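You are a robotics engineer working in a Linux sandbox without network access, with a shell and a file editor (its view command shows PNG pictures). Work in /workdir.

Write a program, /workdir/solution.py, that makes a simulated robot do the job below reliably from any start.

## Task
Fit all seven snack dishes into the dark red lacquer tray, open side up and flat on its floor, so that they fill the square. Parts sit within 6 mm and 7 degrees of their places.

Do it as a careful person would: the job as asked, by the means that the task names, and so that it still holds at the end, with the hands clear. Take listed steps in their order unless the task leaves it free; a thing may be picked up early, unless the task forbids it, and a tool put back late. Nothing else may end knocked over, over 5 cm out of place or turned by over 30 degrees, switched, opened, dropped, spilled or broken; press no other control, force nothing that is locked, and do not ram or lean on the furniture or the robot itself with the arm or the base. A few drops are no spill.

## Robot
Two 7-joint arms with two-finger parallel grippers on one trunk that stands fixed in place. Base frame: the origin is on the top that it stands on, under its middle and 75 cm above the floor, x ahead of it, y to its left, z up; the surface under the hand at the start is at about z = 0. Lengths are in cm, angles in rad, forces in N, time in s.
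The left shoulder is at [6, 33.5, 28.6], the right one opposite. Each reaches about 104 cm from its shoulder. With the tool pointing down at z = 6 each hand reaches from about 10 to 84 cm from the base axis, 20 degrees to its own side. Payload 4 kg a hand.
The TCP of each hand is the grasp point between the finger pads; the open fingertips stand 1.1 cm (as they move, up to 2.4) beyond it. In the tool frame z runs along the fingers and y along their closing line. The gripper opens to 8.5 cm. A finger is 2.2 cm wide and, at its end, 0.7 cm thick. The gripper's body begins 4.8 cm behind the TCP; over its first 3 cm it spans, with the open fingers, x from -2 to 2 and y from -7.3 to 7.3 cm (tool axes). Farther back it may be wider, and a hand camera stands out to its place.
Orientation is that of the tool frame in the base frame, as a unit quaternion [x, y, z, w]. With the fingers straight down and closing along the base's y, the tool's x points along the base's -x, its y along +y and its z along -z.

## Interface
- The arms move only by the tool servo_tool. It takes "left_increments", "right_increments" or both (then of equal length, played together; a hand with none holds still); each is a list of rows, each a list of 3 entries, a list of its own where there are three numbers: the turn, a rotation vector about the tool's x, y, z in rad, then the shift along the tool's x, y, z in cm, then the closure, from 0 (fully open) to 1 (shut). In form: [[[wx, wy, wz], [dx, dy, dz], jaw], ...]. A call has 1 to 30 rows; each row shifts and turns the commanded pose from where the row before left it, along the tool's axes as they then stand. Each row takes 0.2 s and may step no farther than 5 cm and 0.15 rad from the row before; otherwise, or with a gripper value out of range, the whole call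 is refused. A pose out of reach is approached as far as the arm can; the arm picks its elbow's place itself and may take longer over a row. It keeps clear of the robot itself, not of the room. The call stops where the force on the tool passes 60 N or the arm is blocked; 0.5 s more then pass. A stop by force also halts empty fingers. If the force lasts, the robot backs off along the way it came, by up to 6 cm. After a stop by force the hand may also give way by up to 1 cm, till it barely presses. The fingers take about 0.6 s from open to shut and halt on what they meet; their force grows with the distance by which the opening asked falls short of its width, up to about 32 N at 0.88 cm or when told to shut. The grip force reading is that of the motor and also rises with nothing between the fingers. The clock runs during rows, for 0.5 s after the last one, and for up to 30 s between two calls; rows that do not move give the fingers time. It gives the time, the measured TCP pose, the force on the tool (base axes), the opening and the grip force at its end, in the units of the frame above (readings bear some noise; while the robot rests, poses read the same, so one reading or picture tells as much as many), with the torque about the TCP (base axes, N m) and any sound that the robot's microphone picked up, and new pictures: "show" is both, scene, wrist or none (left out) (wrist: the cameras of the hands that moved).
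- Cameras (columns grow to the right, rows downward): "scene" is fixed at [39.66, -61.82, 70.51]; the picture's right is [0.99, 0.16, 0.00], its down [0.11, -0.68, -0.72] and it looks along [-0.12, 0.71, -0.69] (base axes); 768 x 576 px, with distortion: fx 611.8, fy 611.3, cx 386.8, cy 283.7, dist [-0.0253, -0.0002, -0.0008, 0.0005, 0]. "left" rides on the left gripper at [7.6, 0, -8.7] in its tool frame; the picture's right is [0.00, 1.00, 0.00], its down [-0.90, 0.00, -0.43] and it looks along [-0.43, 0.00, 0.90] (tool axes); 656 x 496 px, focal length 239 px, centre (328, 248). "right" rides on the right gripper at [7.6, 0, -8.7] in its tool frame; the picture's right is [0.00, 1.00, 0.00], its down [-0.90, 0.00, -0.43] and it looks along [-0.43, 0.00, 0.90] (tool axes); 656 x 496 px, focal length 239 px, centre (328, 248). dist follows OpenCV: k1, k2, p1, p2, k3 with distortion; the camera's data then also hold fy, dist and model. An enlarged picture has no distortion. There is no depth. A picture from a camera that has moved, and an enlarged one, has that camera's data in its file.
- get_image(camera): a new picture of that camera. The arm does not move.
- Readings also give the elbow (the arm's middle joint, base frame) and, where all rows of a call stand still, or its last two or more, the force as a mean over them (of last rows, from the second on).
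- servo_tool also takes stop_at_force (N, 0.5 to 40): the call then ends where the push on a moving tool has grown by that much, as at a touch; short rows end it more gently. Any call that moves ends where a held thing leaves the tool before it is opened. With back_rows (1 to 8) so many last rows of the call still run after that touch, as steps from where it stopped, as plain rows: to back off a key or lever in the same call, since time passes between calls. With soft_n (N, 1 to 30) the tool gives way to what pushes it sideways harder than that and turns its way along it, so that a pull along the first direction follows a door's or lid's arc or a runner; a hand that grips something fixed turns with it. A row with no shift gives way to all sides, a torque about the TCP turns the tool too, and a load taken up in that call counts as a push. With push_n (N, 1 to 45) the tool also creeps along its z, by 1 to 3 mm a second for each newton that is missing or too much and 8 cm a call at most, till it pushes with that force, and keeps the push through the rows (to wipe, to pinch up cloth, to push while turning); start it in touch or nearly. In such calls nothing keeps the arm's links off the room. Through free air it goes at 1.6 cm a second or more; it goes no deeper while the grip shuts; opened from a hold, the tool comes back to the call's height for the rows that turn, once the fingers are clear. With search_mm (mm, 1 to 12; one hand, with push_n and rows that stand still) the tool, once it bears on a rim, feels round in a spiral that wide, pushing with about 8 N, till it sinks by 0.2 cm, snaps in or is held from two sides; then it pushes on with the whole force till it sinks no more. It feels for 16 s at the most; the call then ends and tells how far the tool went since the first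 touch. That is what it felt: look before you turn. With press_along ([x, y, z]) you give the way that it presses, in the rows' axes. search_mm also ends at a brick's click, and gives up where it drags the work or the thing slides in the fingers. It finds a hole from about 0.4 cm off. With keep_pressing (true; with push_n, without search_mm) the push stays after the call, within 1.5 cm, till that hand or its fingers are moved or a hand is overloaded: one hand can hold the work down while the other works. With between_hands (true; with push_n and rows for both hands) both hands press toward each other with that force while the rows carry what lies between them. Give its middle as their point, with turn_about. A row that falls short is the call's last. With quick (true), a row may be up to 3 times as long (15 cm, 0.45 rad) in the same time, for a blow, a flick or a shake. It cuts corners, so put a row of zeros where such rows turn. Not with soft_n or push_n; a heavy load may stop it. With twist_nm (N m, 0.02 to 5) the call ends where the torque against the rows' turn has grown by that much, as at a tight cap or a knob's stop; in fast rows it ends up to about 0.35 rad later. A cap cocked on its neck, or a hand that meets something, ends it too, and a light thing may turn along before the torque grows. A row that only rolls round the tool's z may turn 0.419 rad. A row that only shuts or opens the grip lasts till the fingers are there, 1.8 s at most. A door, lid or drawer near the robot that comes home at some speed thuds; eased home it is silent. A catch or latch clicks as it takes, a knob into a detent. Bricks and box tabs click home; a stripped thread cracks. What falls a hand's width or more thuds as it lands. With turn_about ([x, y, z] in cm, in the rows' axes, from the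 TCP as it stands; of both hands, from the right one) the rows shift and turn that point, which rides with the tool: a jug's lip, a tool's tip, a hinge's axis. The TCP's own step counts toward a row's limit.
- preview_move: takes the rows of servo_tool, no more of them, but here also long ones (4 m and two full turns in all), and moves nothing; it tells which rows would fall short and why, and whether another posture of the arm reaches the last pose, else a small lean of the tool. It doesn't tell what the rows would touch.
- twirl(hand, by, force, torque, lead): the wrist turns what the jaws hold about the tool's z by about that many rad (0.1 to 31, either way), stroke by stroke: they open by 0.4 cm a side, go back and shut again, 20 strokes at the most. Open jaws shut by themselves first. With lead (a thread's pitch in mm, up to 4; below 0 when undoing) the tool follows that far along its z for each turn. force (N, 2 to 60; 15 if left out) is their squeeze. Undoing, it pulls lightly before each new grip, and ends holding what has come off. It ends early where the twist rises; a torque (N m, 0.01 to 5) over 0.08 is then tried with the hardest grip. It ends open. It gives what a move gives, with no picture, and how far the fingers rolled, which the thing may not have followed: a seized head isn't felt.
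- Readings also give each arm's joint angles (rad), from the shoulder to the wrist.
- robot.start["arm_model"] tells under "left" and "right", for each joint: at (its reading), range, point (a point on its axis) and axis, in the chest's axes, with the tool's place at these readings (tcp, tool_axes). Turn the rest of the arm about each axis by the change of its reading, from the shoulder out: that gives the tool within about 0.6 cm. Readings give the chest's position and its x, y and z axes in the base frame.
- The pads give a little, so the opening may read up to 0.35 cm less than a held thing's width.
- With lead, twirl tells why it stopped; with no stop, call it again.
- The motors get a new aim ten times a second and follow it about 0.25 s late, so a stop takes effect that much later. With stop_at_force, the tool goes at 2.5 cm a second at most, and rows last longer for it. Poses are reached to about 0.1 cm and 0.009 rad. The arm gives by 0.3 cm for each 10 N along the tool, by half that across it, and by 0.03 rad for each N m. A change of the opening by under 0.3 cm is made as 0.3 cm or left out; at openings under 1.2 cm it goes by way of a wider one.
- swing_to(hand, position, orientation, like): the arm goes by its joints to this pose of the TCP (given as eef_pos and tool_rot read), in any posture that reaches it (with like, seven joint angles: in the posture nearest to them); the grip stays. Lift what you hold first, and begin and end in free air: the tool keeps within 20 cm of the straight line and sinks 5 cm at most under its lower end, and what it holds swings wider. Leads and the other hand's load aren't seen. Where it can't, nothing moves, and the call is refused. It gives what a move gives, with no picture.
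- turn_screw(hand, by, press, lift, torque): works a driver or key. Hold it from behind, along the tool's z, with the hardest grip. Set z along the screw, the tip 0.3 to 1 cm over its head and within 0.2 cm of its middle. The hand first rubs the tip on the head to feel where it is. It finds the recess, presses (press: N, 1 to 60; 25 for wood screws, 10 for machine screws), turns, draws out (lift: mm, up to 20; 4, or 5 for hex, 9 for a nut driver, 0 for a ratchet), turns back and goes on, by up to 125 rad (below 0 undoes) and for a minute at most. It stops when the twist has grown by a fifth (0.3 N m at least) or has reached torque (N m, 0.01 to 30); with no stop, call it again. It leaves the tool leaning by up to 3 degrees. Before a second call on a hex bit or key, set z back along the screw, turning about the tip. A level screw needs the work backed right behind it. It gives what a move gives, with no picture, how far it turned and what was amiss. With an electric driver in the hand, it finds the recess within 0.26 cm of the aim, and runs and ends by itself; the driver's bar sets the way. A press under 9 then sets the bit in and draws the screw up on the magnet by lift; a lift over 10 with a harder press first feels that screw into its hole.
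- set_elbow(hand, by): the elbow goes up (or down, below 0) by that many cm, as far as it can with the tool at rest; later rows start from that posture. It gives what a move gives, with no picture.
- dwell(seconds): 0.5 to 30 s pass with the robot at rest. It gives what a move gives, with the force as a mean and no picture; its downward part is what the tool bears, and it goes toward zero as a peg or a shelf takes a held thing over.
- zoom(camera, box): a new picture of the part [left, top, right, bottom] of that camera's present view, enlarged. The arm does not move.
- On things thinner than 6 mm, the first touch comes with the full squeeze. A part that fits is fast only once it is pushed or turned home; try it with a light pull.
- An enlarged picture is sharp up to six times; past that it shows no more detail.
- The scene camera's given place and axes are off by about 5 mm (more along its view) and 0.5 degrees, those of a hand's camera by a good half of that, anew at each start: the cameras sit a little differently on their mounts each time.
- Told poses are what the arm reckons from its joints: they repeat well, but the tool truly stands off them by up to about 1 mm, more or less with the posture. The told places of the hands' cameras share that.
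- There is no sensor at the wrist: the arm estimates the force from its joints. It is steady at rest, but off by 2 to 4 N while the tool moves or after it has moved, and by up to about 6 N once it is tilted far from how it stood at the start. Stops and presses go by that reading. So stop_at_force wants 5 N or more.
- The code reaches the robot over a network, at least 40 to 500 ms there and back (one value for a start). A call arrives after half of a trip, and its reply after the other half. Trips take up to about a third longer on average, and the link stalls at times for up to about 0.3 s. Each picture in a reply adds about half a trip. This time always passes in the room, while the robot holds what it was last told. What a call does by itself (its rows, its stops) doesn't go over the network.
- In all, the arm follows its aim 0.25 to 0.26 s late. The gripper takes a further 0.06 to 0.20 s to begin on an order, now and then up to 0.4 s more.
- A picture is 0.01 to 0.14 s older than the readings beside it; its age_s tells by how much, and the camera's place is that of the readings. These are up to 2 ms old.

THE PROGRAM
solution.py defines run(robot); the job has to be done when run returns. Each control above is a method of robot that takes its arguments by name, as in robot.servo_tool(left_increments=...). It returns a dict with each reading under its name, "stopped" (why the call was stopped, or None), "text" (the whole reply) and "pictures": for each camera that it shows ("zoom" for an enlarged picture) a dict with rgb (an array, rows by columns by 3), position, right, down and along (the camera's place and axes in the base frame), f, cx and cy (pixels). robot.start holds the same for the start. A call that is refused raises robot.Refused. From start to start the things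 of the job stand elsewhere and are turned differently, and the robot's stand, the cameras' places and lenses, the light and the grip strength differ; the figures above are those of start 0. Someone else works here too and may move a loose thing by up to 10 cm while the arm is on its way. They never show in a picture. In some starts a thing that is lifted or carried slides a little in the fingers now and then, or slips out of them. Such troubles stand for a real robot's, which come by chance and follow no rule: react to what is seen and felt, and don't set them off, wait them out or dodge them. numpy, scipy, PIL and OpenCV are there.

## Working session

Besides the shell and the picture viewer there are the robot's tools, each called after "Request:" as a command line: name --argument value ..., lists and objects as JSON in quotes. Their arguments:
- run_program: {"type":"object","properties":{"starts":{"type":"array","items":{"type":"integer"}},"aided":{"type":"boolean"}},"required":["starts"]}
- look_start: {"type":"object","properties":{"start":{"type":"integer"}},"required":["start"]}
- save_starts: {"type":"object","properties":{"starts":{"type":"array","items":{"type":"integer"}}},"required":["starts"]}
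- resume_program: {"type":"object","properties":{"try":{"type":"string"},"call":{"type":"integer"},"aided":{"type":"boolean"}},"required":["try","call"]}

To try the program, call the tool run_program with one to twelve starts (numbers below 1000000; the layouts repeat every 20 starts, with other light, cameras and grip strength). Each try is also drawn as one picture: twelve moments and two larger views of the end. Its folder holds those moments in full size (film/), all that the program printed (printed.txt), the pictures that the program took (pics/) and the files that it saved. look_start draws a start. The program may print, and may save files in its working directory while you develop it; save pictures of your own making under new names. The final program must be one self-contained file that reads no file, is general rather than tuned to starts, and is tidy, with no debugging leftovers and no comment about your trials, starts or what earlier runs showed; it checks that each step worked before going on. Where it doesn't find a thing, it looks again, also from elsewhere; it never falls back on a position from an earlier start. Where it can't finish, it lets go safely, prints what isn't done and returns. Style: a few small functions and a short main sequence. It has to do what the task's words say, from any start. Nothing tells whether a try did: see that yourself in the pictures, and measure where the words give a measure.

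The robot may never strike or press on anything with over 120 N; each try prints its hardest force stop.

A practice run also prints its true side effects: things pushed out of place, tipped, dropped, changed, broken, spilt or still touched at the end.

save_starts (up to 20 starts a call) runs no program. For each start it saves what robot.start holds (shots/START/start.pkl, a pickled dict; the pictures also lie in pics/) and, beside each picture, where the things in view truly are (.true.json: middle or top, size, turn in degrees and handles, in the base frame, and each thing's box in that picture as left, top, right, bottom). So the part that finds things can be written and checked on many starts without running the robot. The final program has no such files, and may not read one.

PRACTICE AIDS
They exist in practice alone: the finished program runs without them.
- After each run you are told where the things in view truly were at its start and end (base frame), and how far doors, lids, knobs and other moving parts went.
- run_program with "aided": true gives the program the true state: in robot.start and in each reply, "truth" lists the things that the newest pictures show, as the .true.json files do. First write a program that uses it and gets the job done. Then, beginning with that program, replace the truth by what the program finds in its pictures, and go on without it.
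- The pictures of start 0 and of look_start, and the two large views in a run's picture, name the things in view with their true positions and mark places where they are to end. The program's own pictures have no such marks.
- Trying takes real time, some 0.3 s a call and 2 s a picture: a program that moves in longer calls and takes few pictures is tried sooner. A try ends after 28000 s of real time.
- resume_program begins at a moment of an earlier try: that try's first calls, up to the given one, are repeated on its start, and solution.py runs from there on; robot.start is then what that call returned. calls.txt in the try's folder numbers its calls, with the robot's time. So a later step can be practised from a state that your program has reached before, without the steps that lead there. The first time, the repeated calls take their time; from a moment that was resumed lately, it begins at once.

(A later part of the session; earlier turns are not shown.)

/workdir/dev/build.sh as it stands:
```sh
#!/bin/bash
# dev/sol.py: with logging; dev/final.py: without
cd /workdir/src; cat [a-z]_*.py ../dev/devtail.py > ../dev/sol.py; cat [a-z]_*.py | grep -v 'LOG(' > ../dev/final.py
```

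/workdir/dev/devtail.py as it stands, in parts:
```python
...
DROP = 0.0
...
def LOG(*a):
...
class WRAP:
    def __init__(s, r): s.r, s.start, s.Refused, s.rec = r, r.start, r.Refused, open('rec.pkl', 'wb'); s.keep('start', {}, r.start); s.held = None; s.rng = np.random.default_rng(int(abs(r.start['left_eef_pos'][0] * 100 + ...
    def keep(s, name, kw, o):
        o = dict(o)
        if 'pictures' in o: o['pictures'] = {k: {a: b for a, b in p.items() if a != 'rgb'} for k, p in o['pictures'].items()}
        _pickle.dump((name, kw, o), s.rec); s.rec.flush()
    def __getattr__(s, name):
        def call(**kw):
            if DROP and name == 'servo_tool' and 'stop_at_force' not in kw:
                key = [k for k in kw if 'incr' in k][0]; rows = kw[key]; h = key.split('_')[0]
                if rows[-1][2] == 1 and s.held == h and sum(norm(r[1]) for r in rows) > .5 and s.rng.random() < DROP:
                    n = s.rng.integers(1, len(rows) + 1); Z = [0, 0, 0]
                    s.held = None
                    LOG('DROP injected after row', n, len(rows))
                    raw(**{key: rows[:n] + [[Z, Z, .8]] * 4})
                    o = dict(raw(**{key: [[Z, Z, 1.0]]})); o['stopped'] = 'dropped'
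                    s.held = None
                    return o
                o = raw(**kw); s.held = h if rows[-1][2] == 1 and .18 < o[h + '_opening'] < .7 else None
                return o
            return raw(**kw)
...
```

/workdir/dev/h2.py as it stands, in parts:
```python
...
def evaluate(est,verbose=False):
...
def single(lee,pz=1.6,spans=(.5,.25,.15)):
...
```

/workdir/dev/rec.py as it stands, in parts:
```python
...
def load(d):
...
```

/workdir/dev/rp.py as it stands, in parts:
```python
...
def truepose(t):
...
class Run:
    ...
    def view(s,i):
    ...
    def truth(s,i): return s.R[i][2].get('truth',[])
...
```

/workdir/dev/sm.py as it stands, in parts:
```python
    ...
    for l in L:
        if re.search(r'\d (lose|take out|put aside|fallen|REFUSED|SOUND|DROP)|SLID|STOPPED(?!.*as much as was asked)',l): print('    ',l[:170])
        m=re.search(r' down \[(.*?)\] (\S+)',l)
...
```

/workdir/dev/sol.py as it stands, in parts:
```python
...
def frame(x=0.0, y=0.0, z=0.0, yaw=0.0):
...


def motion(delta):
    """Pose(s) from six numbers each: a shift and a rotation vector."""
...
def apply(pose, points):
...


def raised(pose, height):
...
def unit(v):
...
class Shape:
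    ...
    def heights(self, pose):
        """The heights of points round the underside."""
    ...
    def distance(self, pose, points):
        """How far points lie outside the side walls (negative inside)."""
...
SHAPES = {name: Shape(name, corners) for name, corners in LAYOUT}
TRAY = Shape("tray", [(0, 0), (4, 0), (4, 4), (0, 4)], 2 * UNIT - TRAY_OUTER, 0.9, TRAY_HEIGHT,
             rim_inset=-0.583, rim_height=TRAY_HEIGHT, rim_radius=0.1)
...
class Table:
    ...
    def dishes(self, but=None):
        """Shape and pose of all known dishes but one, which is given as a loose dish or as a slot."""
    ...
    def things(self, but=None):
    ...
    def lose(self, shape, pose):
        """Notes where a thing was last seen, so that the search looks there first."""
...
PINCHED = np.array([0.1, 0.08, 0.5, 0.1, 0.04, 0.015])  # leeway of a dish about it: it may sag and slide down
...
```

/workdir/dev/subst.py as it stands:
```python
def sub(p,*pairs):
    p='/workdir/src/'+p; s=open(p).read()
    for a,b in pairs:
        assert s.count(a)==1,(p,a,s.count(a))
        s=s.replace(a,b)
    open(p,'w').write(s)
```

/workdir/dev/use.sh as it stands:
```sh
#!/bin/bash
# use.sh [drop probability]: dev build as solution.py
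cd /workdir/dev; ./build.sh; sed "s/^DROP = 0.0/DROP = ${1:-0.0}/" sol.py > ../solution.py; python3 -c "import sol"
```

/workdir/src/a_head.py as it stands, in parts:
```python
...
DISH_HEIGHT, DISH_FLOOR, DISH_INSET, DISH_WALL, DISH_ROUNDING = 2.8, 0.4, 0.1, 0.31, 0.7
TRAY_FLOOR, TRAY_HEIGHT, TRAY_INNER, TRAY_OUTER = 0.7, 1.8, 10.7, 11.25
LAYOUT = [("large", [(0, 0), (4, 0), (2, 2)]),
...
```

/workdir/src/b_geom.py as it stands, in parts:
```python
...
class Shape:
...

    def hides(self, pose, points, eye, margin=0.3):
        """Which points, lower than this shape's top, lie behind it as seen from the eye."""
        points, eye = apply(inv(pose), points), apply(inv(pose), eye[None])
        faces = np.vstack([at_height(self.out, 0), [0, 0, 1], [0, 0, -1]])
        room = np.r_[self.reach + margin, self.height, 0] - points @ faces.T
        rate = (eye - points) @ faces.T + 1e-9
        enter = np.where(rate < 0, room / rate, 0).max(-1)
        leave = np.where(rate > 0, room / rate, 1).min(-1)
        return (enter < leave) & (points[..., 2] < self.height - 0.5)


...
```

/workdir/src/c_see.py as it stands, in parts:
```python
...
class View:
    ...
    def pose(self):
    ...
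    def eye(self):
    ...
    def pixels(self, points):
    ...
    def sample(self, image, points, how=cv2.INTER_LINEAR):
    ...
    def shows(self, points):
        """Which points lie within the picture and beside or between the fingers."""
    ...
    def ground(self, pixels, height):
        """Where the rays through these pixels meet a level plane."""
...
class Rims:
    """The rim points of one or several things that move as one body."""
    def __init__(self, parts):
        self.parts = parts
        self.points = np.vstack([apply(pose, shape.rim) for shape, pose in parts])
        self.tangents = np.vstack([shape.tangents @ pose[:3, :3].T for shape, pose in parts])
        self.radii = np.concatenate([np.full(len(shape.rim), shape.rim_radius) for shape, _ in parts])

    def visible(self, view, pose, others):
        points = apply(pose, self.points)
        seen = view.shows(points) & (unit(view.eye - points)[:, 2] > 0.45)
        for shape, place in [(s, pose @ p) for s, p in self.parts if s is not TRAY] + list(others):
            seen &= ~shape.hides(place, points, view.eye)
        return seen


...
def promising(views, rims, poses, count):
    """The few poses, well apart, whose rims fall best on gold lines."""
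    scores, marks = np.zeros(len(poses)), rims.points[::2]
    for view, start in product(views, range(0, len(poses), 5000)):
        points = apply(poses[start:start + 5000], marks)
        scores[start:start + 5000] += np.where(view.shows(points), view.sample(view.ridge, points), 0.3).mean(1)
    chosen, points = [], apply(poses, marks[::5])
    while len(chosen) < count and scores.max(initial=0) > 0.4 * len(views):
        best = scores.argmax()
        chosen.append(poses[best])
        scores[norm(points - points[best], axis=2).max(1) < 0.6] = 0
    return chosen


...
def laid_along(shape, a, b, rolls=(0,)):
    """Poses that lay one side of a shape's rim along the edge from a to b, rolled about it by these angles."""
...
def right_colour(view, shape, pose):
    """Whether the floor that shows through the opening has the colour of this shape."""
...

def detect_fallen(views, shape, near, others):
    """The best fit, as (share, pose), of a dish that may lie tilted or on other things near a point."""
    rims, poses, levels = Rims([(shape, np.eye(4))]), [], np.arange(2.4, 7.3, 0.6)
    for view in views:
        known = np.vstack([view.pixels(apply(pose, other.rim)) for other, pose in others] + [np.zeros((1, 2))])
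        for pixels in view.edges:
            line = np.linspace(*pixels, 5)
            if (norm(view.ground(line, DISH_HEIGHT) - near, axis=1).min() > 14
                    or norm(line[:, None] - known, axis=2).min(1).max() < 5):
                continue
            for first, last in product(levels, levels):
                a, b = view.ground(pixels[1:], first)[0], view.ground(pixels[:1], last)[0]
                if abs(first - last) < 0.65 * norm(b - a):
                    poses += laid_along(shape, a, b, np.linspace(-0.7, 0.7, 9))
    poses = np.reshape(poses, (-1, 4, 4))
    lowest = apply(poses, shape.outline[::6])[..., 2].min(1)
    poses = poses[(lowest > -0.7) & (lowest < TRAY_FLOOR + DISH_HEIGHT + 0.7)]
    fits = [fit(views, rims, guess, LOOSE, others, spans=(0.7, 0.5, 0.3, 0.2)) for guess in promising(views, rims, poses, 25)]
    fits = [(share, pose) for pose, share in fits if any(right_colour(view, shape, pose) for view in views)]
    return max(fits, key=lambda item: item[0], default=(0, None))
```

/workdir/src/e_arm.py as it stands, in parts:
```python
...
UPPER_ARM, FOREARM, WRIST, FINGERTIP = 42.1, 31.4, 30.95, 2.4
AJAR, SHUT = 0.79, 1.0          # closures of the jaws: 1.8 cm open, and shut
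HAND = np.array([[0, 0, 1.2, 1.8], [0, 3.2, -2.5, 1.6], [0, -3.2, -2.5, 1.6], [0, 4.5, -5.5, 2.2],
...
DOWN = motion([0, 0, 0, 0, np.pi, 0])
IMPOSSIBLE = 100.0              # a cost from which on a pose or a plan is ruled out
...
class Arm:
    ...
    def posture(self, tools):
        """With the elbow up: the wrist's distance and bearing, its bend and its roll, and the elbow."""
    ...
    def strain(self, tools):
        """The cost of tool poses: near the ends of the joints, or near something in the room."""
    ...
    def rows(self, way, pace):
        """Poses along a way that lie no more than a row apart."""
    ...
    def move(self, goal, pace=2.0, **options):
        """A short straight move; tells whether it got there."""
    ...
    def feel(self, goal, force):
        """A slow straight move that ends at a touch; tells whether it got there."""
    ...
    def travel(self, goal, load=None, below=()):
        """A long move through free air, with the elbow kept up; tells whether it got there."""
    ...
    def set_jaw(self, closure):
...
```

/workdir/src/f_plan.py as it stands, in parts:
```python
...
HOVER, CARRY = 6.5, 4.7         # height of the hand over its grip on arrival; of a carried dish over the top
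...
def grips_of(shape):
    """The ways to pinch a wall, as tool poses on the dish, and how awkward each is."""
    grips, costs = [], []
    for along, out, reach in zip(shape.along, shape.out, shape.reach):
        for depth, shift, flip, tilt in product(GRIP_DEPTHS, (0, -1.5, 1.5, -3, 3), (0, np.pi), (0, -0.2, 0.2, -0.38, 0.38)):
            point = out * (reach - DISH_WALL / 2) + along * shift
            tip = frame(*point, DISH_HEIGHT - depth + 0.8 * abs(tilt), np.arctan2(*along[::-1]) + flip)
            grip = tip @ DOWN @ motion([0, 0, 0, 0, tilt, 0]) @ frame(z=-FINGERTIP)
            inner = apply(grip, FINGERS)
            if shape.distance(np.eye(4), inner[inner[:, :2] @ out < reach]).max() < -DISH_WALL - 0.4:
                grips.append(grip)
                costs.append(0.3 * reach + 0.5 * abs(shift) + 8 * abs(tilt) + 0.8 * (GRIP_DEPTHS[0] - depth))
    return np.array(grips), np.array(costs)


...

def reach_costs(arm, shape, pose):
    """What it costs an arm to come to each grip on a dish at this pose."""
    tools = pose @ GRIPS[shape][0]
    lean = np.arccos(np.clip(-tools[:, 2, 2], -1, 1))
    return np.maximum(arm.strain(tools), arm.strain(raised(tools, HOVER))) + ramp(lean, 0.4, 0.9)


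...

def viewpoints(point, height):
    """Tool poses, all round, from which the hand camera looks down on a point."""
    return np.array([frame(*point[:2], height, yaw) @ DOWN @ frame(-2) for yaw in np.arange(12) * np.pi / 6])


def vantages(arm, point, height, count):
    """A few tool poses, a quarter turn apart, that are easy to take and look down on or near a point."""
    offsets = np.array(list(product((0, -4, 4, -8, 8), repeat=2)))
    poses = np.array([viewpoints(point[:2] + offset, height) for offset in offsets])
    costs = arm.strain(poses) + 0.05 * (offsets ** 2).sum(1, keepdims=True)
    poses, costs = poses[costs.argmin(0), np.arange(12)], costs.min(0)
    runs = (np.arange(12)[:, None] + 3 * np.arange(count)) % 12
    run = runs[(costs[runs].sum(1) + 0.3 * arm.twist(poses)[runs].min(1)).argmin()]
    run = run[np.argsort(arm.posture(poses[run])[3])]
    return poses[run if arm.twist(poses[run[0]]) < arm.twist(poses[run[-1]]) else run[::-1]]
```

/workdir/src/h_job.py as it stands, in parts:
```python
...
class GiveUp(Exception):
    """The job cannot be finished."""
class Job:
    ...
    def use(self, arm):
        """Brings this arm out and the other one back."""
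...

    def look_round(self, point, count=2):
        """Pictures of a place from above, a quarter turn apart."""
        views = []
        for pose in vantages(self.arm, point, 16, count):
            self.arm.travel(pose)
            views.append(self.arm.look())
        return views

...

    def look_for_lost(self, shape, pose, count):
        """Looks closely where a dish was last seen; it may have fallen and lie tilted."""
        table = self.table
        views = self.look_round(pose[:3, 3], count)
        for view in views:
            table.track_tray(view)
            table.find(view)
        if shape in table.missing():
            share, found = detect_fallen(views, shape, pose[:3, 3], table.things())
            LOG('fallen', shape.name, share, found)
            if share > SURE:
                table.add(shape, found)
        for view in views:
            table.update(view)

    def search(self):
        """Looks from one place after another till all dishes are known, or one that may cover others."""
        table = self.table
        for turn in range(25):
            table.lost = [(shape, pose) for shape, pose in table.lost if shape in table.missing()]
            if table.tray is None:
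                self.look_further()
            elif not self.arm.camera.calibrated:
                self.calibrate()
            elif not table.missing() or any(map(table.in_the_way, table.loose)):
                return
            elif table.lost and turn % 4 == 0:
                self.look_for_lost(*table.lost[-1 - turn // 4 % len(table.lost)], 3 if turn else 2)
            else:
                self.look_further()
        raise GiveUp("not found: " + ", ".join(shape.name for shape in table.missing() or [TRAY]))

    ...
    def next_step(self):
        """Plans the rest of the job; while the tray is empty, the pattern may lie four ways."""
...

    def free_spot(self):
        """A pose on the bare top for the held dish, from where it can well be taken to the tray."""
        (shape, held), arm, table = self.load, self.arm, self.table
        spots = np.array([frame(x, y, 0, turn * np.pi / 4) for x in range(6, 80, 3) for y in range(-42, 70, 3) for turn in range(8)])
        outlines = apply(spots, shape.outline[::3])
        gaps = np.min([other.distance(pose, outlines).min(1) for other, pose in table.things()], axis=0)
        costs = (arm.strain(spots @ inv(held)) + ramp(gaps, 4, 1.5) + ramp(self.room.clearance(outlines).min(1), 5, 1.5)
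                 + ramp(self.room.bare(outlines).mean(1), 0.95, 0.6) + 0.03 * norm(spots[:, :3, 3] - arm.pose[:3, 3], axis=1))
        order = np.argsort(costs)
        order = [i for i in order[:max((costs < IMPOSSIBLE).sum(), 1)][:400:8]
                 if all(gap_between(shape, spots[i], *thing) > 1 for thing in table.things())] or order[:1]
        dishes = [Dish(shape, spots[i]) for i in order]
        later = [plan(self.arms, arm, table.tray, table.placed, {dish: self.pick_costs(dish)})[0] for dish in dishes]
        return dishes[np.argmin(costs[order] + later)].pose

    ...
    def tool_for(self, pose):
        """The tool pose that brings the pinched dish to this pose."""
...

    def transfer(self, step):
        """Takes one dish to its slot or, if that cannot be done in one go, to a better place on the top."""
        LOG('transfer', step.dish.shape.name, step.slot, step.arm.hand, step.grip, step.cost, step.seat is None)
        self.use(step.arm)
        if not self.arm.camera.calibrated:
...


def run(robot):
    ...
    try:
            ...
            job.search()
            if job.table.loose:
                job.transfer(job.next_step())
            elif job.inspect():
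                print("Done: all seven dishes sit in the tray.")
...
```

View /workdir/dev/m.png

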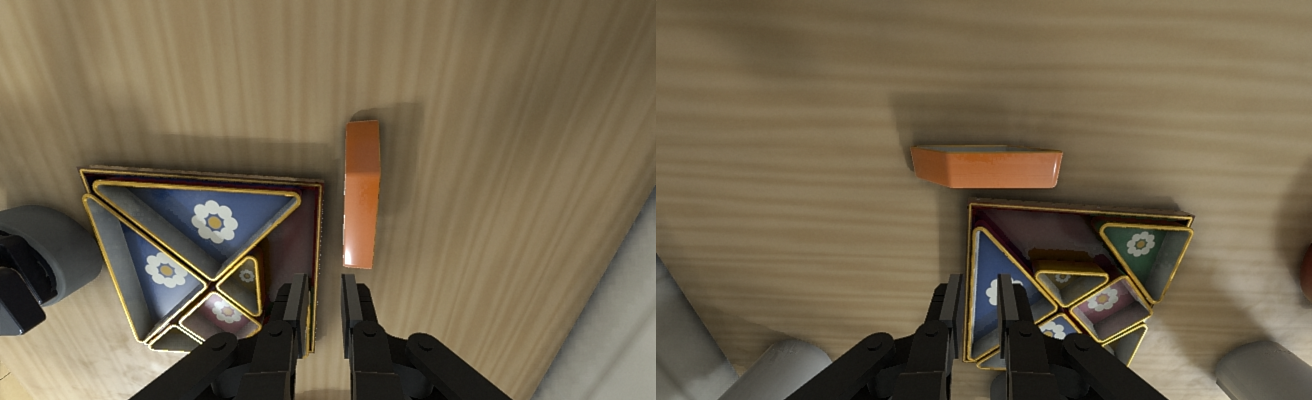

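```bash
cd /workdir/dev; python3 - <<'E'
from subst import sub
sub('a_head.py',
('''TRAY_FLOOR, TRAY_HEIGHT''','''DISH_FLARE = 0.052              # the walls lean outward by this angle
TRAY_FLOOR, TRAY_HEIGHT'''))
sub('f_plan.py',
('''            point = out * (reach - DISH_WALL / 2) + along * shift
            tip = frame(*point, DISH_HEIGHT - depth + 0.8 * abs(tilt), np.arctan2(*along[::-1]) + flip)
''','''            rim = frame(*out * (reach - DISH_WALL / 2), DISH_HEIGHT, np.arctan2(*along[::-1]))
            tip = rim @ motion([shift, 0, 0, DISH_FLARE, 0, 0]) @ frame(z=0.8 * abs(tilt) - depth, yaw=flip)
'''),
('''def viewpoints(point, height):
    """Tool poses, all round, from which the hand camera looks down on a point."""
    return np.array([frame(*point[:2], height, yaw) @ DOWN @ frame(-2) for yaw in np.arange(12) * np.pi / 6])


def vantages(arm, point, height, count):
''','''def viewpoints(point, height, aside=0):
    """Tool poses, all round, from which the hand camera looks down on a point."""
    return np.array([frame(*point[:2], height, yaw) @ DOWN @ frame(-2, aside) for yaw in np.arange(12) * np.pi / 6])


def vantages(arm, point, count, aside):
'''),
('''viewpoints(point[:2] + offset, height)''','''viewpoints(point[:2] + offset, 16, aside)'''),
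('''    run = run[np.argsort(arm.posture(poses[run])[3])]
''','''    run = run[costs[run] <= max(costs[run].min(), IMPOSSIBLE)]
    run = run[np.argsort(arm.posture(poses[run])[3])]
'''),
('''def reach_costs(''','''def grips_across(shape, pose):
    """Tool poses that take a dish on its side from above, between its underside and its rim."""
    outline, across = apply(pose @ frame(z=DISH_HEIGHT / 2), shape.outline), pose[:3, 2]
    tool, down = frame(*outline[outline[:, 2] > outline[:, 2].max() - 0.5].mean(0)), unit(across * across[2] - [0, 0, 1])
    tool[:3, :3] = np.c_[np.cross(across, down), across, down]
    return np.array([tool @ frame(z=1.6, yaw=flip) @ motion([0, 0, 0, 0, tilt, 0]) @ frame(z=-FINGERTIP)
                     for tilt in (0, -0.3, 0.3) for flip in (0, np.pi)])


def reach_costs('''))
sub('e_arm.py',
('''AJAR, SHUT = 0.79, 1.0          # closures of the jaws: 1.8 cm open, and shut''','''WIDE, AJAR, SHUT = 0.5, 0.79, 1.0    # closures of the jaws: 4.3 cm open, 1.8 cm open, and shut'''))
sub('c_see.py',
('''(unit(view.eye - points)[:, 2] > 0.45)
''','''(unit(view.eye - points)[:, 2] > 0.45) & (unit(view.eye - points) @ pose[:3, 2] > 0.12)
'''),
('''def detect_fallen(views, shape, near, others):
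    """The best fit, as (share, pose), of a dish that may lie tilted or on other things near a point."""
    rims, poses, levels = Rims([(shape, np.eye(4))]), [], np.arange(2.4, 7.3, 0.6)
''','''def detect_fallen(views, shape, near, others):
    """The best fit, as (share, pose), of a dish that may lie tilted, on its side or on other things near a point."""
    rims, poses, levels = Rims([(shape, np.eye(4))]), [], np.arange(0.2, 8, 0.6)
'''),
('''                if abs(first - last) < 0.65 * norm(b - a):
                    poses += laid_along(shape, a, b, np.linspace(-0.7, 0.7, 9))
''','''                if first == last:
                    poses += laid_along(shape, a, b, np.linspace(-1.65, 1.65, 27))
                elif min(first, last) > 1.9 and abs(first - last) < 0.65 * norm(b - a):
                    poses += laid_along(shape, a, b, np.linspace(-0.7, 0.7, 9))
'''),
('''        scores[start:start + 5000] += np.where(view.shows(points), view.sample(view.ridge, points), 0.3).mean(1)
''','''        shown = view.shows(points) & ((view.eye - points) @ poses[start:start + 5000, :3, 2:3] > 0)[..., 0]
        scores[start:start + 5000] += np.where(shown, view.sample(view.ridge, points), 0.3).mean(1)
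'''))
sub('h_job.py',
('''    def look_round(self, point, count=2):''','''    def look_round(self, point, count=2, aside=0):'''),
('''vantages(self.arm, point, 16, count)''','''vantages(self.arm, point, count, aside)'''),
('''    def look_for_lost(self, shape, pose, count):''','''    def look_for_lost(self, shape, pose, all_round):'''),
('''self.look_round(pose[:3, 3], count)''','''self.look_round(pose[:3, 3], 4, 12) if all_round else self.look_round(pose[:3, 3])'''),
('''            elif table.lost and turn % 4 == 0:
                self.look_for_lost(*table.lost[-1 - turn // 4 % len(table.lost)], 3 if turn else 2)
''','''            elif table.lost and turn % 6 < 2:
                self.look_for_lost(*table.lost[-1 - turn // 6 % len(table.lost)], turn % 2)
'''),
('''    def free_spot(self):
        """A pose on the bare top for the held dish, from where it can well be taken to the tray."""
''','''    def free_spot(self, lean=np.eye(4)):
        """A pose on the bare top for the held dish, from where it can well be taken to the tray."""
'''),
('''arm.strain(spots @ inv(held))''','''arm.strain(spots @ lean @ inv(held))'''),
('''    def transfer(self, step):''','''    def turn_up(self, dish):
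        """Lifts a dish that stands on its side, and lets it tip onto its underside on the bare top."""
        shape, tools = dish.shape, grips_across(dish.shape, dish.pose)
        costs = np.array([arm.strain(tools) + 0.1 * np.arange(len(tools)) + (arm is not self.arm) for arm in self.arms])
        index, grip = np.unravel_index(costs.argmin(), costs.shape)
        LOG('turn up', shape.name, dish.pose[:3, 2], dish.pose[:3, 3], costs.min())
        if costs.min() >= IMPOSSIBLE:
            raise GiveUp(f"the {shape.name} dish lies on its side out of reach")
        self.use(self.arms[index])
        arm, spot = self.arm, dish.pose
        self.table.loose.remove(dish)
        arm.jaw = WIDE
        if arm.travel(tools[grip] @ frame(z=-HOVER)) and arm.move(tools[grip] @ frame(z=-2.5)) and arm.feel(tools[grip], 8):
            arm.set_jaw(SHUT)
        if abs(arm.opening - DISH_HEIGHT) < 0.6:
            self.load = shape, inv(arm.pose) @ dish.pose
            lean = motion(np.r_[0, 0, 0, 0.95 * unit(np.cross(dish.pose[2, :3], [0, 0, 1]))])
            lean = raised(lean, -shape.heights(lean).min())
            spot = self.free_spot(lean)
            arm.move(raised(arm.aim, CARRY), pace=1.2)
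            arm.travel(self.tool_for(raised(spot @ lean, CARRY)), self.load)
            arm.feel(self.tool_for(raised(spot @ lean, -0.5)), 6)
        self.load = None
        arm.set_jaw(WIDE)
        arm.move(arm.aim @ frame(z=-HOVER), pace=0.5)
        arm.set_jaw(AJAR)
        self.table.lose(shape, spot)

    def transfer(self, step):'''),
('''            if job.table.loose:
                job.transfer(job.next_step())
''','''            upright = [dish for dish in job.table.loose if dish.pose[2, 2] < 0.66]
            if upright:
                job.turn_up(upright[0])
            elif job.table.loose:
                job.transfer(job.next_step())
'''))
sub('../dev/devtail.py',
('''                if rows[-1][2] == 1 and s.held == h and sum(norm(r[1]) for r in rows) > .5 and s.rng.random() < DROP:
                    n = s.rng.integers(1, len(rows) + 1); Z = [0, 0, 0]
''','''                n = s.rng.integers(1, len(rows) + 1); Z = [0, 0, 0]; hit = s.rng.random() < DROP
                if DROP < 0 and s.held == h:
                    job = s.job(); P = job.arm.aim; hit = False
                    fine = [[list(np.array(r[0]) / 4), list(np.array(r[1]) / 4), r[2]] for r in rows for _ in range(4)]
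                    for k, r in enumerate(fine[:100]):
                        P = P @ motion(r[1] + r[0]); c = (P @ job.load[1])[None, :3, 3]
                        d = min([TRAY.distance(job.table.tray, c)[0] + 9 * (s.rng.random() < .7)] + [9], key=abs)
                        e = min([sh.distance(p, c)[0] for sh, p in job.table.dishes()] + [9])
                        if (abs(d) < .5 or 0 < e < 1.2) and c[0, 2] > 4.3 and s.drops < 6 and s.rng.random() < -DROP:
                            hit = True; rows = rows[:k // 4] + fine[k // 4 * 4:k + 1]; n = len(rows); s.drops += 1; break
                if rows[-1][2] == 1 and s.held == h and sum(norm(r[1]) for r in rows) > .5 and hit:
'''),
('''s.held = None; s.rng''','''s.held = None; s.drops = 0; s.rng'''),
('''    def keep(s''','''    def job(s):
        import sys
        f = sys._getframe()
        while not isinstance(f.f_locals.get('job'), Job): f = f.f_back
        return f.f_locals['job']
    def keep(s'''))
sub('../dev/sm.py',("put aside|","put aside|turn up|"))
E
./use.sh -0.3; cat > f1.py <<'E'
from rp import *
import time
np.set_printoptions(precision=2,suppress=True,linewidth=200)
r=Run('010_start10')
for end in (223,241,256,283):
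    I=[i for i in r.file if i<=end][-(2 if end==223 else 3):]
    V=[r.view(i) for i in I]
    oth=[truepose(t) for t in r.truth(end) if ('dish' in t['name'] or 'tray' in t['name']) and t['tilt']<1]
    t=time.time(); s,p=detect_fallen(V,SHAPES['slanted'],np.array([30.8,6,4.7]),oth)
    print(I,[v.eye for v in V],s,None if p is None else (p[:3,3],p[:3,2]),time.time()-t)
E
python3 f1.py
```

```text
[221, 223] [array([31.06, 11.6 , 24.51]), array([36.49,  5.83, 24.53])] 0 None 4.810293674468994
[235, 238, 241] [array([36.41,  5.91, 24.47]), array([31.14, 11.65, 24.49]), array([25.24,  6.23, 24.47])] 0 None 5.6278886795043945
[251, 254, 256] [array([26.08,  8.97, 24.47]), array([33.79, 10.83, 24.42]), array([35.6 ,  3.14, 24.49])] 0 None 8.939275741577148
[276, 279, 283] [array([27.78,  1.03, 25.31]), array([35.86,  2.89, 25.3 ]), array([34.04, 10.97, 25.28])] 0.8958333333333334 (array([21.58, -6.3 ,  0.27]), array([-0.19,  0.04,  0.98])) 12.642076969146729
```

```bash
cd /workdir/dev; python3 - <<'E'
from subst import sub
sub('c_see.py',
('''def detect_fallen(''','''def explained(view, pixels, things):
    """The share of these pixels that lie on the rims of known things."""
    known = np.vstack([view.pixels(apply(pose, shape.rim)) for shape, pose in things])
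    return (norm(pixels[:, None] - known, axis=2).min(1) < 5).mean()


def detect_fallen('''),
('''        known = np.vstack([view.pixels(apply(pose, other.rim)) for other, pose in others] + [np.zeros((1, 2))])
''',''),
('''            if (norm(view.ground(line, DISH_HEIGHT) - near, axis=1).min() > 14
                    or norm(line[:, None] - known, axis=2).min(1).max() < 5):
''','''            if norm(view.ground(line, DISH_HEIGHT) - near, axis=1).min() > 14 or explained(view, line, others) == 1:
'''),
('''    fits = [(share, pose) for pose, share in fits if any(right_colour(view, shape, pose) for view in views)]
''','''    fits = [(share, pose) for pose, share in fits if any(right_colour(view, shape, pose) for view in views)
            and min(explained(view, view.pixels(apply(pose, shape.rim)), others) for view in views) < 0.5]
'''))
E
./use.sh -0.3; python3 f1.py | cut -c1-250
```

```text
[221, 223] [array([31.06, 11.6 , 24.51]), array([36.49,  5.83, 24.53])] 0 None 4.743891000747681
[235, 238, 241] [array([36.41,  5.91, 24.47]), array([31.14, 11.65, 24.49]), array([25.24,  6.23, 24.47])] 0 None 5.667467355728149
[251, 254, 256] [array([26.08,  8.97, 24.47]), array([33.79, 10.83, 24.42]), array([35.6 ,  3.14, 24.49])] 0 None 8.813446998596191
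[276, 279, 283] [array([27.78,  1.03, 25.31]), array([35.86,  2.89, 25.3 ]), array([34.04, 10.97, 25.28])] 0.8958333333333334 (array([21.58, -6.3 ,  0.27]), array([-0.19,  0.04,  0.98])) 12.300801038742065
```

Request:
run_program --starts '[11,12,14,15]' --aided true

```text
start 11: the program crashed; ended at 70 s after 42 calls; force stops 0; side effects: sd small4 is still touched; picture: runs/011_start11/film.png
truly, at the start (base frame, cm): lacquer tray middle [33.4, -3.6, 0.9], turned 91.0 degrees; large triangular dish middle [30.3, 15.6, 1.4], turned 4.0 degrees; large triangular dish middle [36.4, 33.3, 1.4], turned -56.0 degrees; small triangular dish middle [11.5, -11.9, 1.4], turned -116.0 degrees; square dish middle [42.1, -25.0, 1.4], turned 1.0 degrees; small triangular dish middle [57.7, -17.5, 1.4], turned -75.0 degrees; slanted dish middle [59.9, 18.7, 1.4], turned -162.0 degrees; medium triangular dish middle [57.1, 2.5, 1.4], turned -108.0 degrees; red hot pot middle [35.7, -40.5, 3.2], turned 0.0 degrees
truly, at the end (base frame, cm): lacquer tray middle [33.4, -3.6, 0.9], turned 91.0 degrees; large triangular dish middle [30.3, 15.6, 1.4], turned 4.0 degrees; large triangular dish middle [36.4, 33.3, 1.4], turned -56.0 degrees; small triangular dish middle [11.5, -11.9, 1.4], turned -116.0 degrees; square dish middle [42.1, -25.0, 1.4], turned 1.0 degrees; small triangular dish middle [56.9, -21.7, 1.4], turned 180.0 degrees; slanted dish middle [59.9, 18.7, 1.4], turned -162.0 degrees; medium triangular dish middle [53.4, -3.5, 1.4], turned -103.0 degrees; red hot pot middle [35.7, -40.5, 3.2], turned 0.0 degrees; fuel cup middle [49.7, -53.5, 1.9], turned 90.0 degrees; hot pot leaflet middle [64.1, -66.0, 13.3], turned -90.0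 degrees
Traceback (most recent call last):
  File "solution.py", line 1268, in run
    job.transfer(job.next_step())
    ~~~~~~~~~~~~^^^^^^^^^^^^^^^^^
  File "solution.py", line 1252, in transfer
    self.put_aside()
    ~~~~~~~~~~~~~~^^
  File "solution.py", line 1213, in put_aside
    self.let_go()
    ~~~~~~~~~~~^^
  File "solution.py", line 1197, in let_go
    self.arm.set_jaw(AJAR)
    ~~~~~~~~~~~~~~~~^^^^^^
  File "solution.py", line 623, in set_jaw
    self.servo([self.aim])
    ~~~~~~~~~~^^^^^^^^^^^^
  File "solution.py", line 567, in servo
    return self.read(self.robot.servo_tool(**{self.hand + "_increments": rows}, **options), poses[-1])
                     ~~~~~~~~~~~~~~~~~~~~~^^^^^^^^^^^^^^^^^^^^^^^^^^^^^^^^^^^^^^^^^^^^^^^^
  File "solution.py", line 1312, in call
    P = P @ motion(r[1] + r[0]); c = (P @ job.load[1])[None, :3, 3]
                                          ~~~~~~~~^^^
TypeError: 'NoneType' object is not subscriptable

start 12: the program crashed; ended at 47 s after 28 calls; force stops 0; side effects: sd large0 is still touched; picture: runs/011_start12/film.png
truly, at the start (base frame, cm): lacquer tray middle [26.7, 6.5, 0.9], turned -90.0 degrees; large triangular dish middle [18.9, 30.3, 1.4], turned -84.0 degrees; large triangular dish middle [34.6, 31.1, 1.4], turned -68.0 degrees; small triangular dish middle [25.2, -16.0, 1.4], turned 170.0 degrees; square dish middle [35.0, -13.8, 1.4], turned -82.0 degrees; small triangular dish middle [45.6, -2.2, 1.4], turned -87.0 degrees; slanted dish middle [55.3, 20.4, 1.4], turned -138.0 degrees; medium triangular dish middle [58.1, 3.8, 1.4], turned -8.0 degrees; red hot pot middle [30.7, -30.5, 3.2], turned 0.0 degrees
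truly, at the end (base frame, cm): lacquer tray middle [26.7, 6.5, 0.9], turned -90.0 degrees; large triangular dish middle [19.2, 25.9, 1.4], turned -135.0 degrees; large triangular dish middle [34.6, 31.1, 1.4], turned -68.0 degrees; small triangular dish middle [25.2, -16.0, 1.4], turned 170.0 degrees; square dish middle [35.0, -13.8, 1.4], turned -82.0 degrees; small triangular dish middle [45.6, -2.2, 1.4], turned -87.0 degrees; slanted dish middle [55.3, 20.4, 1.4], turned -138.0 degrees; medium triangular dish middle [58.1, 3.8, 1.4], turned -8.0 degrees
Traceback (most recent call last):
  File "solution.py", line 1268, in run
    job.transfer(job.next_step())
    ~~~~~~~~~~~~^^^^^^^^^^^^^^^^^
  File "solution.py", line 1252, in transfer
    self.put_aside()
    ~~~~~~~~~~~~~~^^
  File "solution.py", line 1213, in put_aside
    self.let_go()
    ~~~~~~~~~~~^^
  File "solution.py", line 1197, in let_go
    self.arm.set_jaw(AJAR)
    ~~~~~~~~~~~~~~~~^^^^^^
  File "solution.py", line 623, in set_jaw
    self.servo([self.aim])
    ~~~~~~~~~~^^^^^^^^^^^^
  File "solution.py", line 567, in servo
    return self.read(self.robot.servo_tool(**{self.hand + "_increments": rows}, **options), poses[-1])
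                     ~~~~~~~~~~~~~~~~~~~~~^^^^^^^^^^^^^^^^^^^^^^^^^^^^^^^^^^^^^^^^^^^^^^^^
  File "solution.py", line 1312, in call
    P = P @ motion(r[1] + r[0]); c = (P @ job.load[1])[None, :3, 3]
                                          ~~~~~~~~^^^
TypeError: 'NoneType' object is not subscriptable

start 14: the program crashed; ended at 70 s after 40 calls; force stops 0; side effects: sd large0 is still touched; picture: runs/011_start14/film.png
truly, at the start (base frame, cm): lacquer tray middle [29.7, -2.1, 0.9], turned -92.0 degrees; large triangular dish middle [26.4, 16.5, 1.4], turned 177.0 degrees; large triangular dish middle [41.9, 34.1, 1.4], turned 129.0 degrees; small triangular dish middle [11.6, -19.8, 1.4], turned 10.0 degrees; square dish middle [33.3, -23.7, 1.4], turned -53.0 degrees; small triangular dish middle [54.5, -8.4, 1.4], turned -144.0 degrees; slanted dish middle [53.4, 14.4, 1.4], turned -80.0 degrees; medium triangular dish middle [61.5, 2.0, 1.4], turned -6.0 degrees; red hot pot middle [35.7, -40.5, 3.2], turned 0.0 degrees
truly, at the end (base frame, cm): lacquer tray middle [29.7, -2.1, 0.9], turned -92.0 degrees; large triangular dish middle [40.0, 17.0, 1.4], turned -135.0 degrees; large triangular dish middle [41.9, 34.1, 1.4], turned 129.0 degrees; small triangular dish middle [11.6, -19.8, 1.4], turned 10.0 degrees; square dish middle [33.3, -23.7, 1.4], turned -53.0 degrees; small triangular dish middle [54.5, -8.4, 1.4], turned -144.0 degrees; slanted dish middle [53.4, 14.4, 1.4], turned -80.0 degrees; medium triangular dish middle [61.5, 2.0, 1.4], turned -6.0 degrees
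Traceback (most recent call last):
  File "solution.py", line 1268, in run
    job.transfer(job.next_step())
    ~~~~~~~~~~~~^^^^^^^^^^^^^^^^^
  File "solution.py", line 1252, in transfer
    self.put_aside()
    ~~~~~~~~~~~~~~^^
  File "solution.py", line 1213, in put_aside
    self.let_go()
    ~~~~~~~~~~~^^
  File "solution.py", line 1197, in let_go
    self.arm.set_jaw(AJAR)
    ~~~~~~~~~~~~~~~~^^^^^^
  File "solution.py", line 623, in set_jaw
    self.servo([self.aim])
    ~~~~~~~~~~^^^^^^^^^^^^
  File "solution.py", line 567, in servo
    return self.read(self.robot.servo_tool(**{self.hand + "_increments": rows}, **options), poses[-1])
                     ~~~~~~~~~~~~~~~~~~~~~^^^^^^^^^^^^^^^^^^^^^^^^^^^^^^^^^^^^^^^^^^^^^^^^
  File "solution.py", line 1312, in call
    P = P @ motion(r[1] + r[0]); c = (P @ job.load[1])[None, :3, 3]
                                          ~~~~~~~~^^^
TypeError: 'NoneType' object is not subscriptable

start 15: the program crashed; ended at 85 s after 47 calls; force stops 0; side effects: sd small4 is still touched; picture: runs/011_start15/film.png
truly, at the start (base frame, cm): lacquer tray middle [30.3, -4.1, 0.9], turned -87.0 degrees; large triangular dish middle [30.4, 17.4, 1.4], turned -171.0 degrees; large triangular dish middle [45.5, 35.2, 1.4], turned -11.0 degrees; small triangular dish middle [11.5, -11.9, 1.4], turned -156.0 degrees; square dish middle [31.3, -24.1, 1.4], turned -80.0 degrees; small triangular dish middle [53.7, -23.5, 1.4], turned -141.0 degrees; slanted dish middle [48.6, 22.6, 1.4], turned 11.0 degrees; medium triangular dish middle [55.5, -9.9, 1.4], turned 32.0 degrees; red hot pot middle [30.7, -40.5, 3.2], turned 0.0 degrees
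truly, at the end (base frame, cm): lacquer tray middle [30.3, -4.1, 0.9], turned -87.0 degrees; large triangular dish middle [30.4, 17.4, 1.4], turned -171.0 degrees; large triangular dish middle [45.5, 35.2, 1.4], turned -11.0 degrees; small triangular dish middle [11.5, -11.9, 1.4], turned -156.0 degrees; square dish middle [31.3, -24.1, 1.4], turned -80.0 degrees; small triangular dish middle [48.8, -27.5, 1.4], turned -135.0 degrees; slanted dish middle [48.6, 22.6, 1.4], turned 11.0 degrees; medium triangular dish middle [55.5, -9.9, 1.4], turned 32.0 degrees; red hot pot middle [30.7, -40.5, 3.2], turned 0.0 degrees; fuel cup middle [44.7, -53.5, 1.9], turned 90.0 degrees; hot pot leaflet middle [59.1, -66.0, 13.3], turned -90.0 degrees; cast iron stove plate middle [29.2, -66.0, 1.4], turned -90.0 degrees
Traceback (most recent call last):
  File "solution.py", line 1268, in run
    job.transfer(job.next_step())
    ~~~~~~~~~~~~^^^^^^^^^^^^^^^^^
  File "solution.py", line 1252, in transfer
    self.put_aside()
    ~~~~~~~~~~~~~~^^
  File "solution.py", line 1213, in put_aside
    self.let_go()
    ~~~~~~~~~~~^^
  File "solution.py", line 1197, in let_go
    self.arm.set_jaw(AJAR)
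    ~~~~~~~~~~~~~~~~^^^^^^
  File "solution.py", line 623, in set_jaw
    self.servo([self.aim])
    ~~~~~~~~~~^^^^^^^^^^^^
  File "solution.py", line 567, in servo
    return self.read(self.robot.servo_tool(**{self.hand + "_increments": rows}, **options), poses[-1])
                     ~~~~~~~~~~~~~~~~~~~~~^^^^^^^^^^^^^^^^^^^^^^^^^^^^^^^^^^^^^^^^^^^^^^^^
  File "solution.py", line 1312, in call
    P = P @ motion(r[1] + r[0]); c = (P @ job.load[1])[None, :3, 3]
                                          ~~~~~~~~^^^
TypeError: 'NoneType' object is not subscriptable
```

```bash
cd /workdir/dev; python3 sm.py 011 2>&1 | cut -c1-110 | head -120
```

```text
== 011_start11 43 calls 42|70 n=7 maxerr 29.15cm 177.0deg z0.7 tilt0.0 tion.py", line 1312, in call
    P = P @ motion(r[1] + r[0]); c = (P @ job.load[1])[None, :3, 3]
                                          ~~~~~~~~^^^
TypeError: 'NoneType' object is not subscriptable
     18|30 lose medium [56.012  2.734 -0.055]
     33|51   held 0.000 [ 0.  0.  0.  0. -0.  0.] SLID
     34|52 put aside [ 57. -21.   0.] 0.000
     41|66   held 0.000 [ 0.  0.  0. -0. -0.  0.] SLID
     42|70 lose small [ 56.952 -21.023  -0.038]
== 011_start12 29 calls 28|47 n=7 maxerr 24.53cm 177.0deg z0.7 tilt0.0 tion.py", line 1312, in call
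    P = P @ motion(r[1] + r[0]); c = (P @ job.load[1])[None, :3, 3]
                                          ~~~~~~~~^^^
TypeError: 'NoneType' object is not subscriptable
     23|38   held 0.000 [ 0. -0.  0. -0.  0.  0.] SLID
     24|39 put aside [18. 27.  0.] -0.785
     27|43   held 0.000 [ 0.  0.  0.  0. -0.  0.] SLID
     28|47 lose large [18.014 27.016 -0.032]
== 011_start14 41 calls 40|70 n=7 maxerr 33.00cm 131.0deg z0.7 tilt0.0 tion.py", line 1312, in call
    P = P @ motion(r[1] + r[0]); c = (P @ job.load[1])[None, :3, 3]
                                          ~~~~~~~~^^^
TypeError: 'NoneType' object is not subscriptable
     35|61   held 0.000 [ 0.  0.  0. -0. -0. -0.] SLID
     36|62 put aside [39. 18.  0.] -0.785
     39|66   held 0.000 [ 0.  0.  0. -0.  0. -0.] SLID
     40|70 lose large [38.826 18.036 -0.125]
== 011_start15 48 calls 47|85 n=7 maxerr 34.41cm 166.0deg z0.7 tilt0.0 tion.py", line 1312, in call
    P = P @ motion(r[1] + r[0]); c = (P @ job.load[1])[None, :3, 3]
                                          ~~~~~~~~^^^
TypeError: 'NoneType' object is not subscriptable
     30|58 lose small [ 53.248 -22.892  -0.014]
     42|77   held 0.000 [ 0.  0.  0. -0. -0. -0.] SLID
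     43|78 put aside [ 48. -27.   0.] 0.785
     46|81   held 0.000 [ 0.  0.  0. -0. -0.  0.] SLID
     47|85 lose small [ 48.161 -27.013  -0.032]
```

```bash
cd /workdir/dev; python3 - <<'E'
from subst import sub
sub('c_see.py',
('''        self.parts = parts
''','''        self.parts, self.up = parts, parts[0][1][:3, 2:3]
'''),
('''    def visible(self, view, pose, others):
        points = apply(pose, self.points)
        seen = view.shows(points) & (unit(view.eye - points)[:, 2] > 0.45) & (unit(view.eye - points) @ pose[:3, 2] > 0.12)
''','''    def facing(self, view, poses, points):
        """Which of these rim points lie in the picture and are seen from the open side."""
        return view.shows(points) & ((unit(view.eye - points) @ (poses[..., :3, :3] @ self.up))[..., 0] > 0.12)

    def visible(self, view, pose, others):
        points = apply(pose, self.points)
        seen = self.facing(view, pose, points) & (unit(view.eye - points)[:, 2] > 0.45)
'''),
('''view.shows(points) & ((view.eye - points) @ poses[start:start + 5000, :3, 2:3] > 0)[..., 0]''','''rims.facing(view, poses[start:start + 5000], points)'''),
('''def explained(view, pixels, things):
    """The share of these pixels that lie on the rims of known things."""
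    known = np.vstack([view.pixels(apply(pose, shape.rim)) for shape, pose in things])
    return (norm(pixels[:, None] - known, axis=2).min(1) < 5).mean()


''',''),
('''        for pixels in view.edges:
            line = np.linspace(*pixels, 5)
            if norm(view.ground(line, DISH_HEIGHT) - near, axis=1).min() > 14 or explained(view, line, others) == 1:
''','''        known = np.vstack([view.pixels(apply(pose, other.rim)) for other, pose in others])
        for pixels in view.edges:
            line = np.linspace(*pixels, 5)
            if (norm(view.ground(line, DISH_HEIGHT) - near, axis=1).min() > 14
                    or norm(line[:, None] - known, axis=2).min(1).max() < 5):
'''),
('''            and min(explained(view, view.pixels(apply(pose, shape.rim)), others) for view in views) < 0.5]''',
'''            and not any(other.cut_by(place, apply(pose, shape.outline)) for other, place in others)]'''))
sub('b_geom.py',
('''    def hides(''','''    def cut_by(self, pose, points):
        """Whether some of these points lie well below the rim on either side of a wall."""
        gaps = self.distance(pose, points)[apply(inv(pose), points)[:, 2] < self.height - 0.6]
        return gaps.min(initial=0) < -0.9 and gaps.max(initial=0) > 0.5

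    def hides('''))
sub('../dev/devtail.py',('if DROP < 0 and s.held == h:','if DROP < 0 and s.held == h and s.job().load:'))
E
./use.sh -0.3; python3 f1.py | cut -c1-20,100-250; cat > h3.py <<'E'
from h2 import *
evaluate(single(PINCHED,1.5))
E
python3 h3.py; python3 t10.py 009_start6
```

```text
[221, 223] [array([3
[235, 238, 241] [arr4.47])] 0 None 6.257565259933472
[251, 254, 256] [arr4.49])] 0 None 10.157107591629028
[276, 279, 283] [arr5.28])] 0 None 14.476448059082031
rms [0.1  0.07 0.12 1.06] max [0.28 0.17 0.77 3.13] share 0.986 0.74
141 share<.7: 0 <.86: 1 mean [0.995 0.09  0.006] p99 [0.172 0.019]
[]
```

Request:
run_program --starts '[11,12,14,15]' --aided true

```text
start 11: the program ran to its end; ended at 414 s after 276 calls; force stops 0; side effects: none; picture: runs/012_start11/film.png
truly, at the start (base frame, cm): lacquer tray middle [33.4, -3.6, 0.9], turned 91.0 degrees; large triangular dish middle [30.3, 15.6, 1.4], turned 4.0 degrees; large triangular dish middle [36.4, 33.3, 1.4], turned -56.0 degrees; small triangular dish middle [11.5, -11.9, 1.4], turned -116.0 degrees; square dish middle [42.1, -25.0, 1.4], turned 1.0 degrees; small triangular dish middle [57.7, -17.5, 1.4], turned -75.0 degrees; slanted dish middle [59.9, 18.7, 1.4], turned -162.0 degrees; medium triangular dish middle [57.1, 2.5, 1.4], turned -108.0 degrees; red hot pot middle [35.7, -40.5, 3.2], turned 0.0 degrees
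truly, at the end (base frame, cm): lacquer tray middle [33.4, -3.6, 0.9], turned 91.0 degrees; large triangular dish middle [33.4, -9.2, 2.1], turned 1.0 degrees; large triangular dish middle [27.8, -3.8, 2.1], turned -90.0 degrees; small triangular dish middle [33.4, -0.8, 2.1], turned -179.0 degrees; square dish middle [38.7, -3.6, 2.1], turned 137.0 degrees; small triangular dish middle [41.4, -8.8, 2.1], turned 91.0 degrees; slanted dish middle [30.7, 4.2, 2.1], turned 1.0 degrees; medium triangular dish middle [41.1, 4.2, 2.1], turned -44.0 degrees; red hot pot middle [35.7, -40.5, 3.2], turned 0.0 degrees
Done: all seven dishes sit in the tray.

start 12: the program ran to its end; ended at 467 s after 293 calls; force stops 0; side effects: none; picture: runs/012_start12/film.png
truly, at the start (base frame, cm): lacquer tray middle [26.7, 6.5, 0.9], turned -90.0 degrees; large triangular dish middle [18.9, 30.3, 1.4], turned -84.0 degrees; large triangular dish middle [34.6, 31.1, 1.4], turned -68.0 degrees; small triangular dish middle [25.2, -16.0, 1.4], turned 170.0 degrees; square dish middle [35.0, -13.8, 1.4], turned -82.0 degrees; small triangular dish middle [45.6, -2.2, 1.4], turned -87.0 degrees; slanted dish middle [55.3, 20.4, 1.4], turned -138.0 degrees; medium triangular dish middle [58.1, 3.8, 1.4], turned -8.0 degrees; red hot pot middle [30.7, -30.5, 3.2], turned 0.0 degrees
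truly, at the end (base frame, cm): lacquer tray middle [26.7, 6.5, 0.9], turned -90.0 degrees; large triangular dish middle [26.7, 1.1, 2.1], turned 0.0 degrees; large triangular dish middle [32.2, 6.5, 2.1], turned 90.0 degrees; small triangular dish middle [24.0, 6.7, 2.1], turned -90.0 degrees; square dish middle [26.8, 11.9, 2.1], turned -135.0 degrees; small triangular dish middle [31.9, 14.7, 2.1], turned -180.0 degrees; slanted dish middle [18.8, 3.8, 2.1], turned -90.0 degrees; medium triangular dish middle [19.0, 14.4, 2.1], turned 45.0 degrees; red hot pot middle [30.7, -30.5, 3.2], turned 0.0 degrees
Done: all seven dishes sit in the tray.

start 14: the program ran to its end; ended at 392 s after 267 calls; force stops 0; side effects: none; picture: runs/012_start14/film.png
truly, at the start (base frame, cm): lacquer tray middle [29.7, -2.1, 0.9], turned -92.0 degrees; large triangular dish middle [26.4, 16.5, 1.4], turned 177.0 degrees; large triangular dish middle [41.9, 34.1, 1.4], turned 129.0 degrees; small triangular dish middle [11.6, -19.8, 1.4], turned 10.0 degrees; square dish middle [33.3, -23.7, 1.4], turned -53.0 degrees; small triangular dish middle [54.5, -8.4, 1.4], turned -144.0 degrees; slanted dish middle [53.4, 14.4, 1.4], turned -80.0 degrees; medium triangular dish middle [61.5, 2.0, 1.4], turned -6.0 degrees; red hot pot middle [35.7, -40.5, 3.2], turned 0.0 degrees
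truly, at the end (base frame, cm): lacquer tray middle [29.7, -2.1, 0.9], turned -92.0 degrees; large triangular dish middle [24.0, -1.7, 2.1], turned -92.0 degrees; large triangular dish middle [29.8, 3.5, 2.1], turned 178.0 degrees; small triangular dish middle [24.1, -9.9, 2.1], turned -1.0 degrees; square dish middle [29.7, -7.3, 2.1], turned -46.0 degrees; small triangular dish middle [32.5, -2.0, 2.1], turned 88.0 degrees; slanted dish middle [37.7, 0.3, 2.1], turned 89.0 degrees; medium triangular dish middle [37.2, -10.1, 2.1], turned -137.0 degrees; red hot pot middle [35.7, -40.5, 3.2], turned 0.0 degrees
Not done: 6 of 7 dishes sit in the tray; the square dish cannot be reached.

start 15: the program ran to its end; ended at 674 s after 421 calls; force stops 0; side effects: none; picture: runs/012_start15/film.png
truly, at the start (base frame, cm): lacquer tray middle [30.3, -4.1, 0.9], turned -87.0 degrees; large triangular dish middle [30.4, 17.4, 1.4], turned -171.0 degrees; large triangular dish middle [45.5, 35.2, 1.4], turned -11.0 degrees; small triangular dish middle [11.5, -11.9, 1.4], turned -156.0 degrees; square dish middle [31.3, -24.1, 1.4], turned -80.0 degrees; small triangular dish middle [53.7, -23.5, 1.4], turned -141.0 degrees; slanted dish middle [48.6, 22.6, 1.4], turned 11.0 degrees; medium triangular dish middle [55.5, -9.9, 1.4], turned 32.0 degrees; red hot pot middle [30.7, -40.5, 3.2], turned 0.0 degrees
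truly, at the end (base frame, cm): lacquer tray middle [30.3, -4.1, 0.9], turned -87.0 degrees; large triangular dish middle [30.1, 1.3, 2.1], turned -176.0 degrees; large triangular dish middle [35.8, -4.0, 2.1], turned 93.0 degrees; small triangular dish middle [30.2, -7.1, 2.1], turned 3.0 degrees; square dish middle [25.0, -4.5, 2.1], turned -42.0 degrees; small triangular dish middle [21.9, 0.7, 2.1], turned -86.0 degrees; slanted dish middle [33.4, -12.0, 2.1], turned -177.0 degrees; medium triangular dish middle [22.8, -12.4, 2.1], turned 138.0 degrees; red hot pot middle [30.7, -40.5, 3.2], turned 0.0 degrees
Done: all seven dishes sit in the tray.
```

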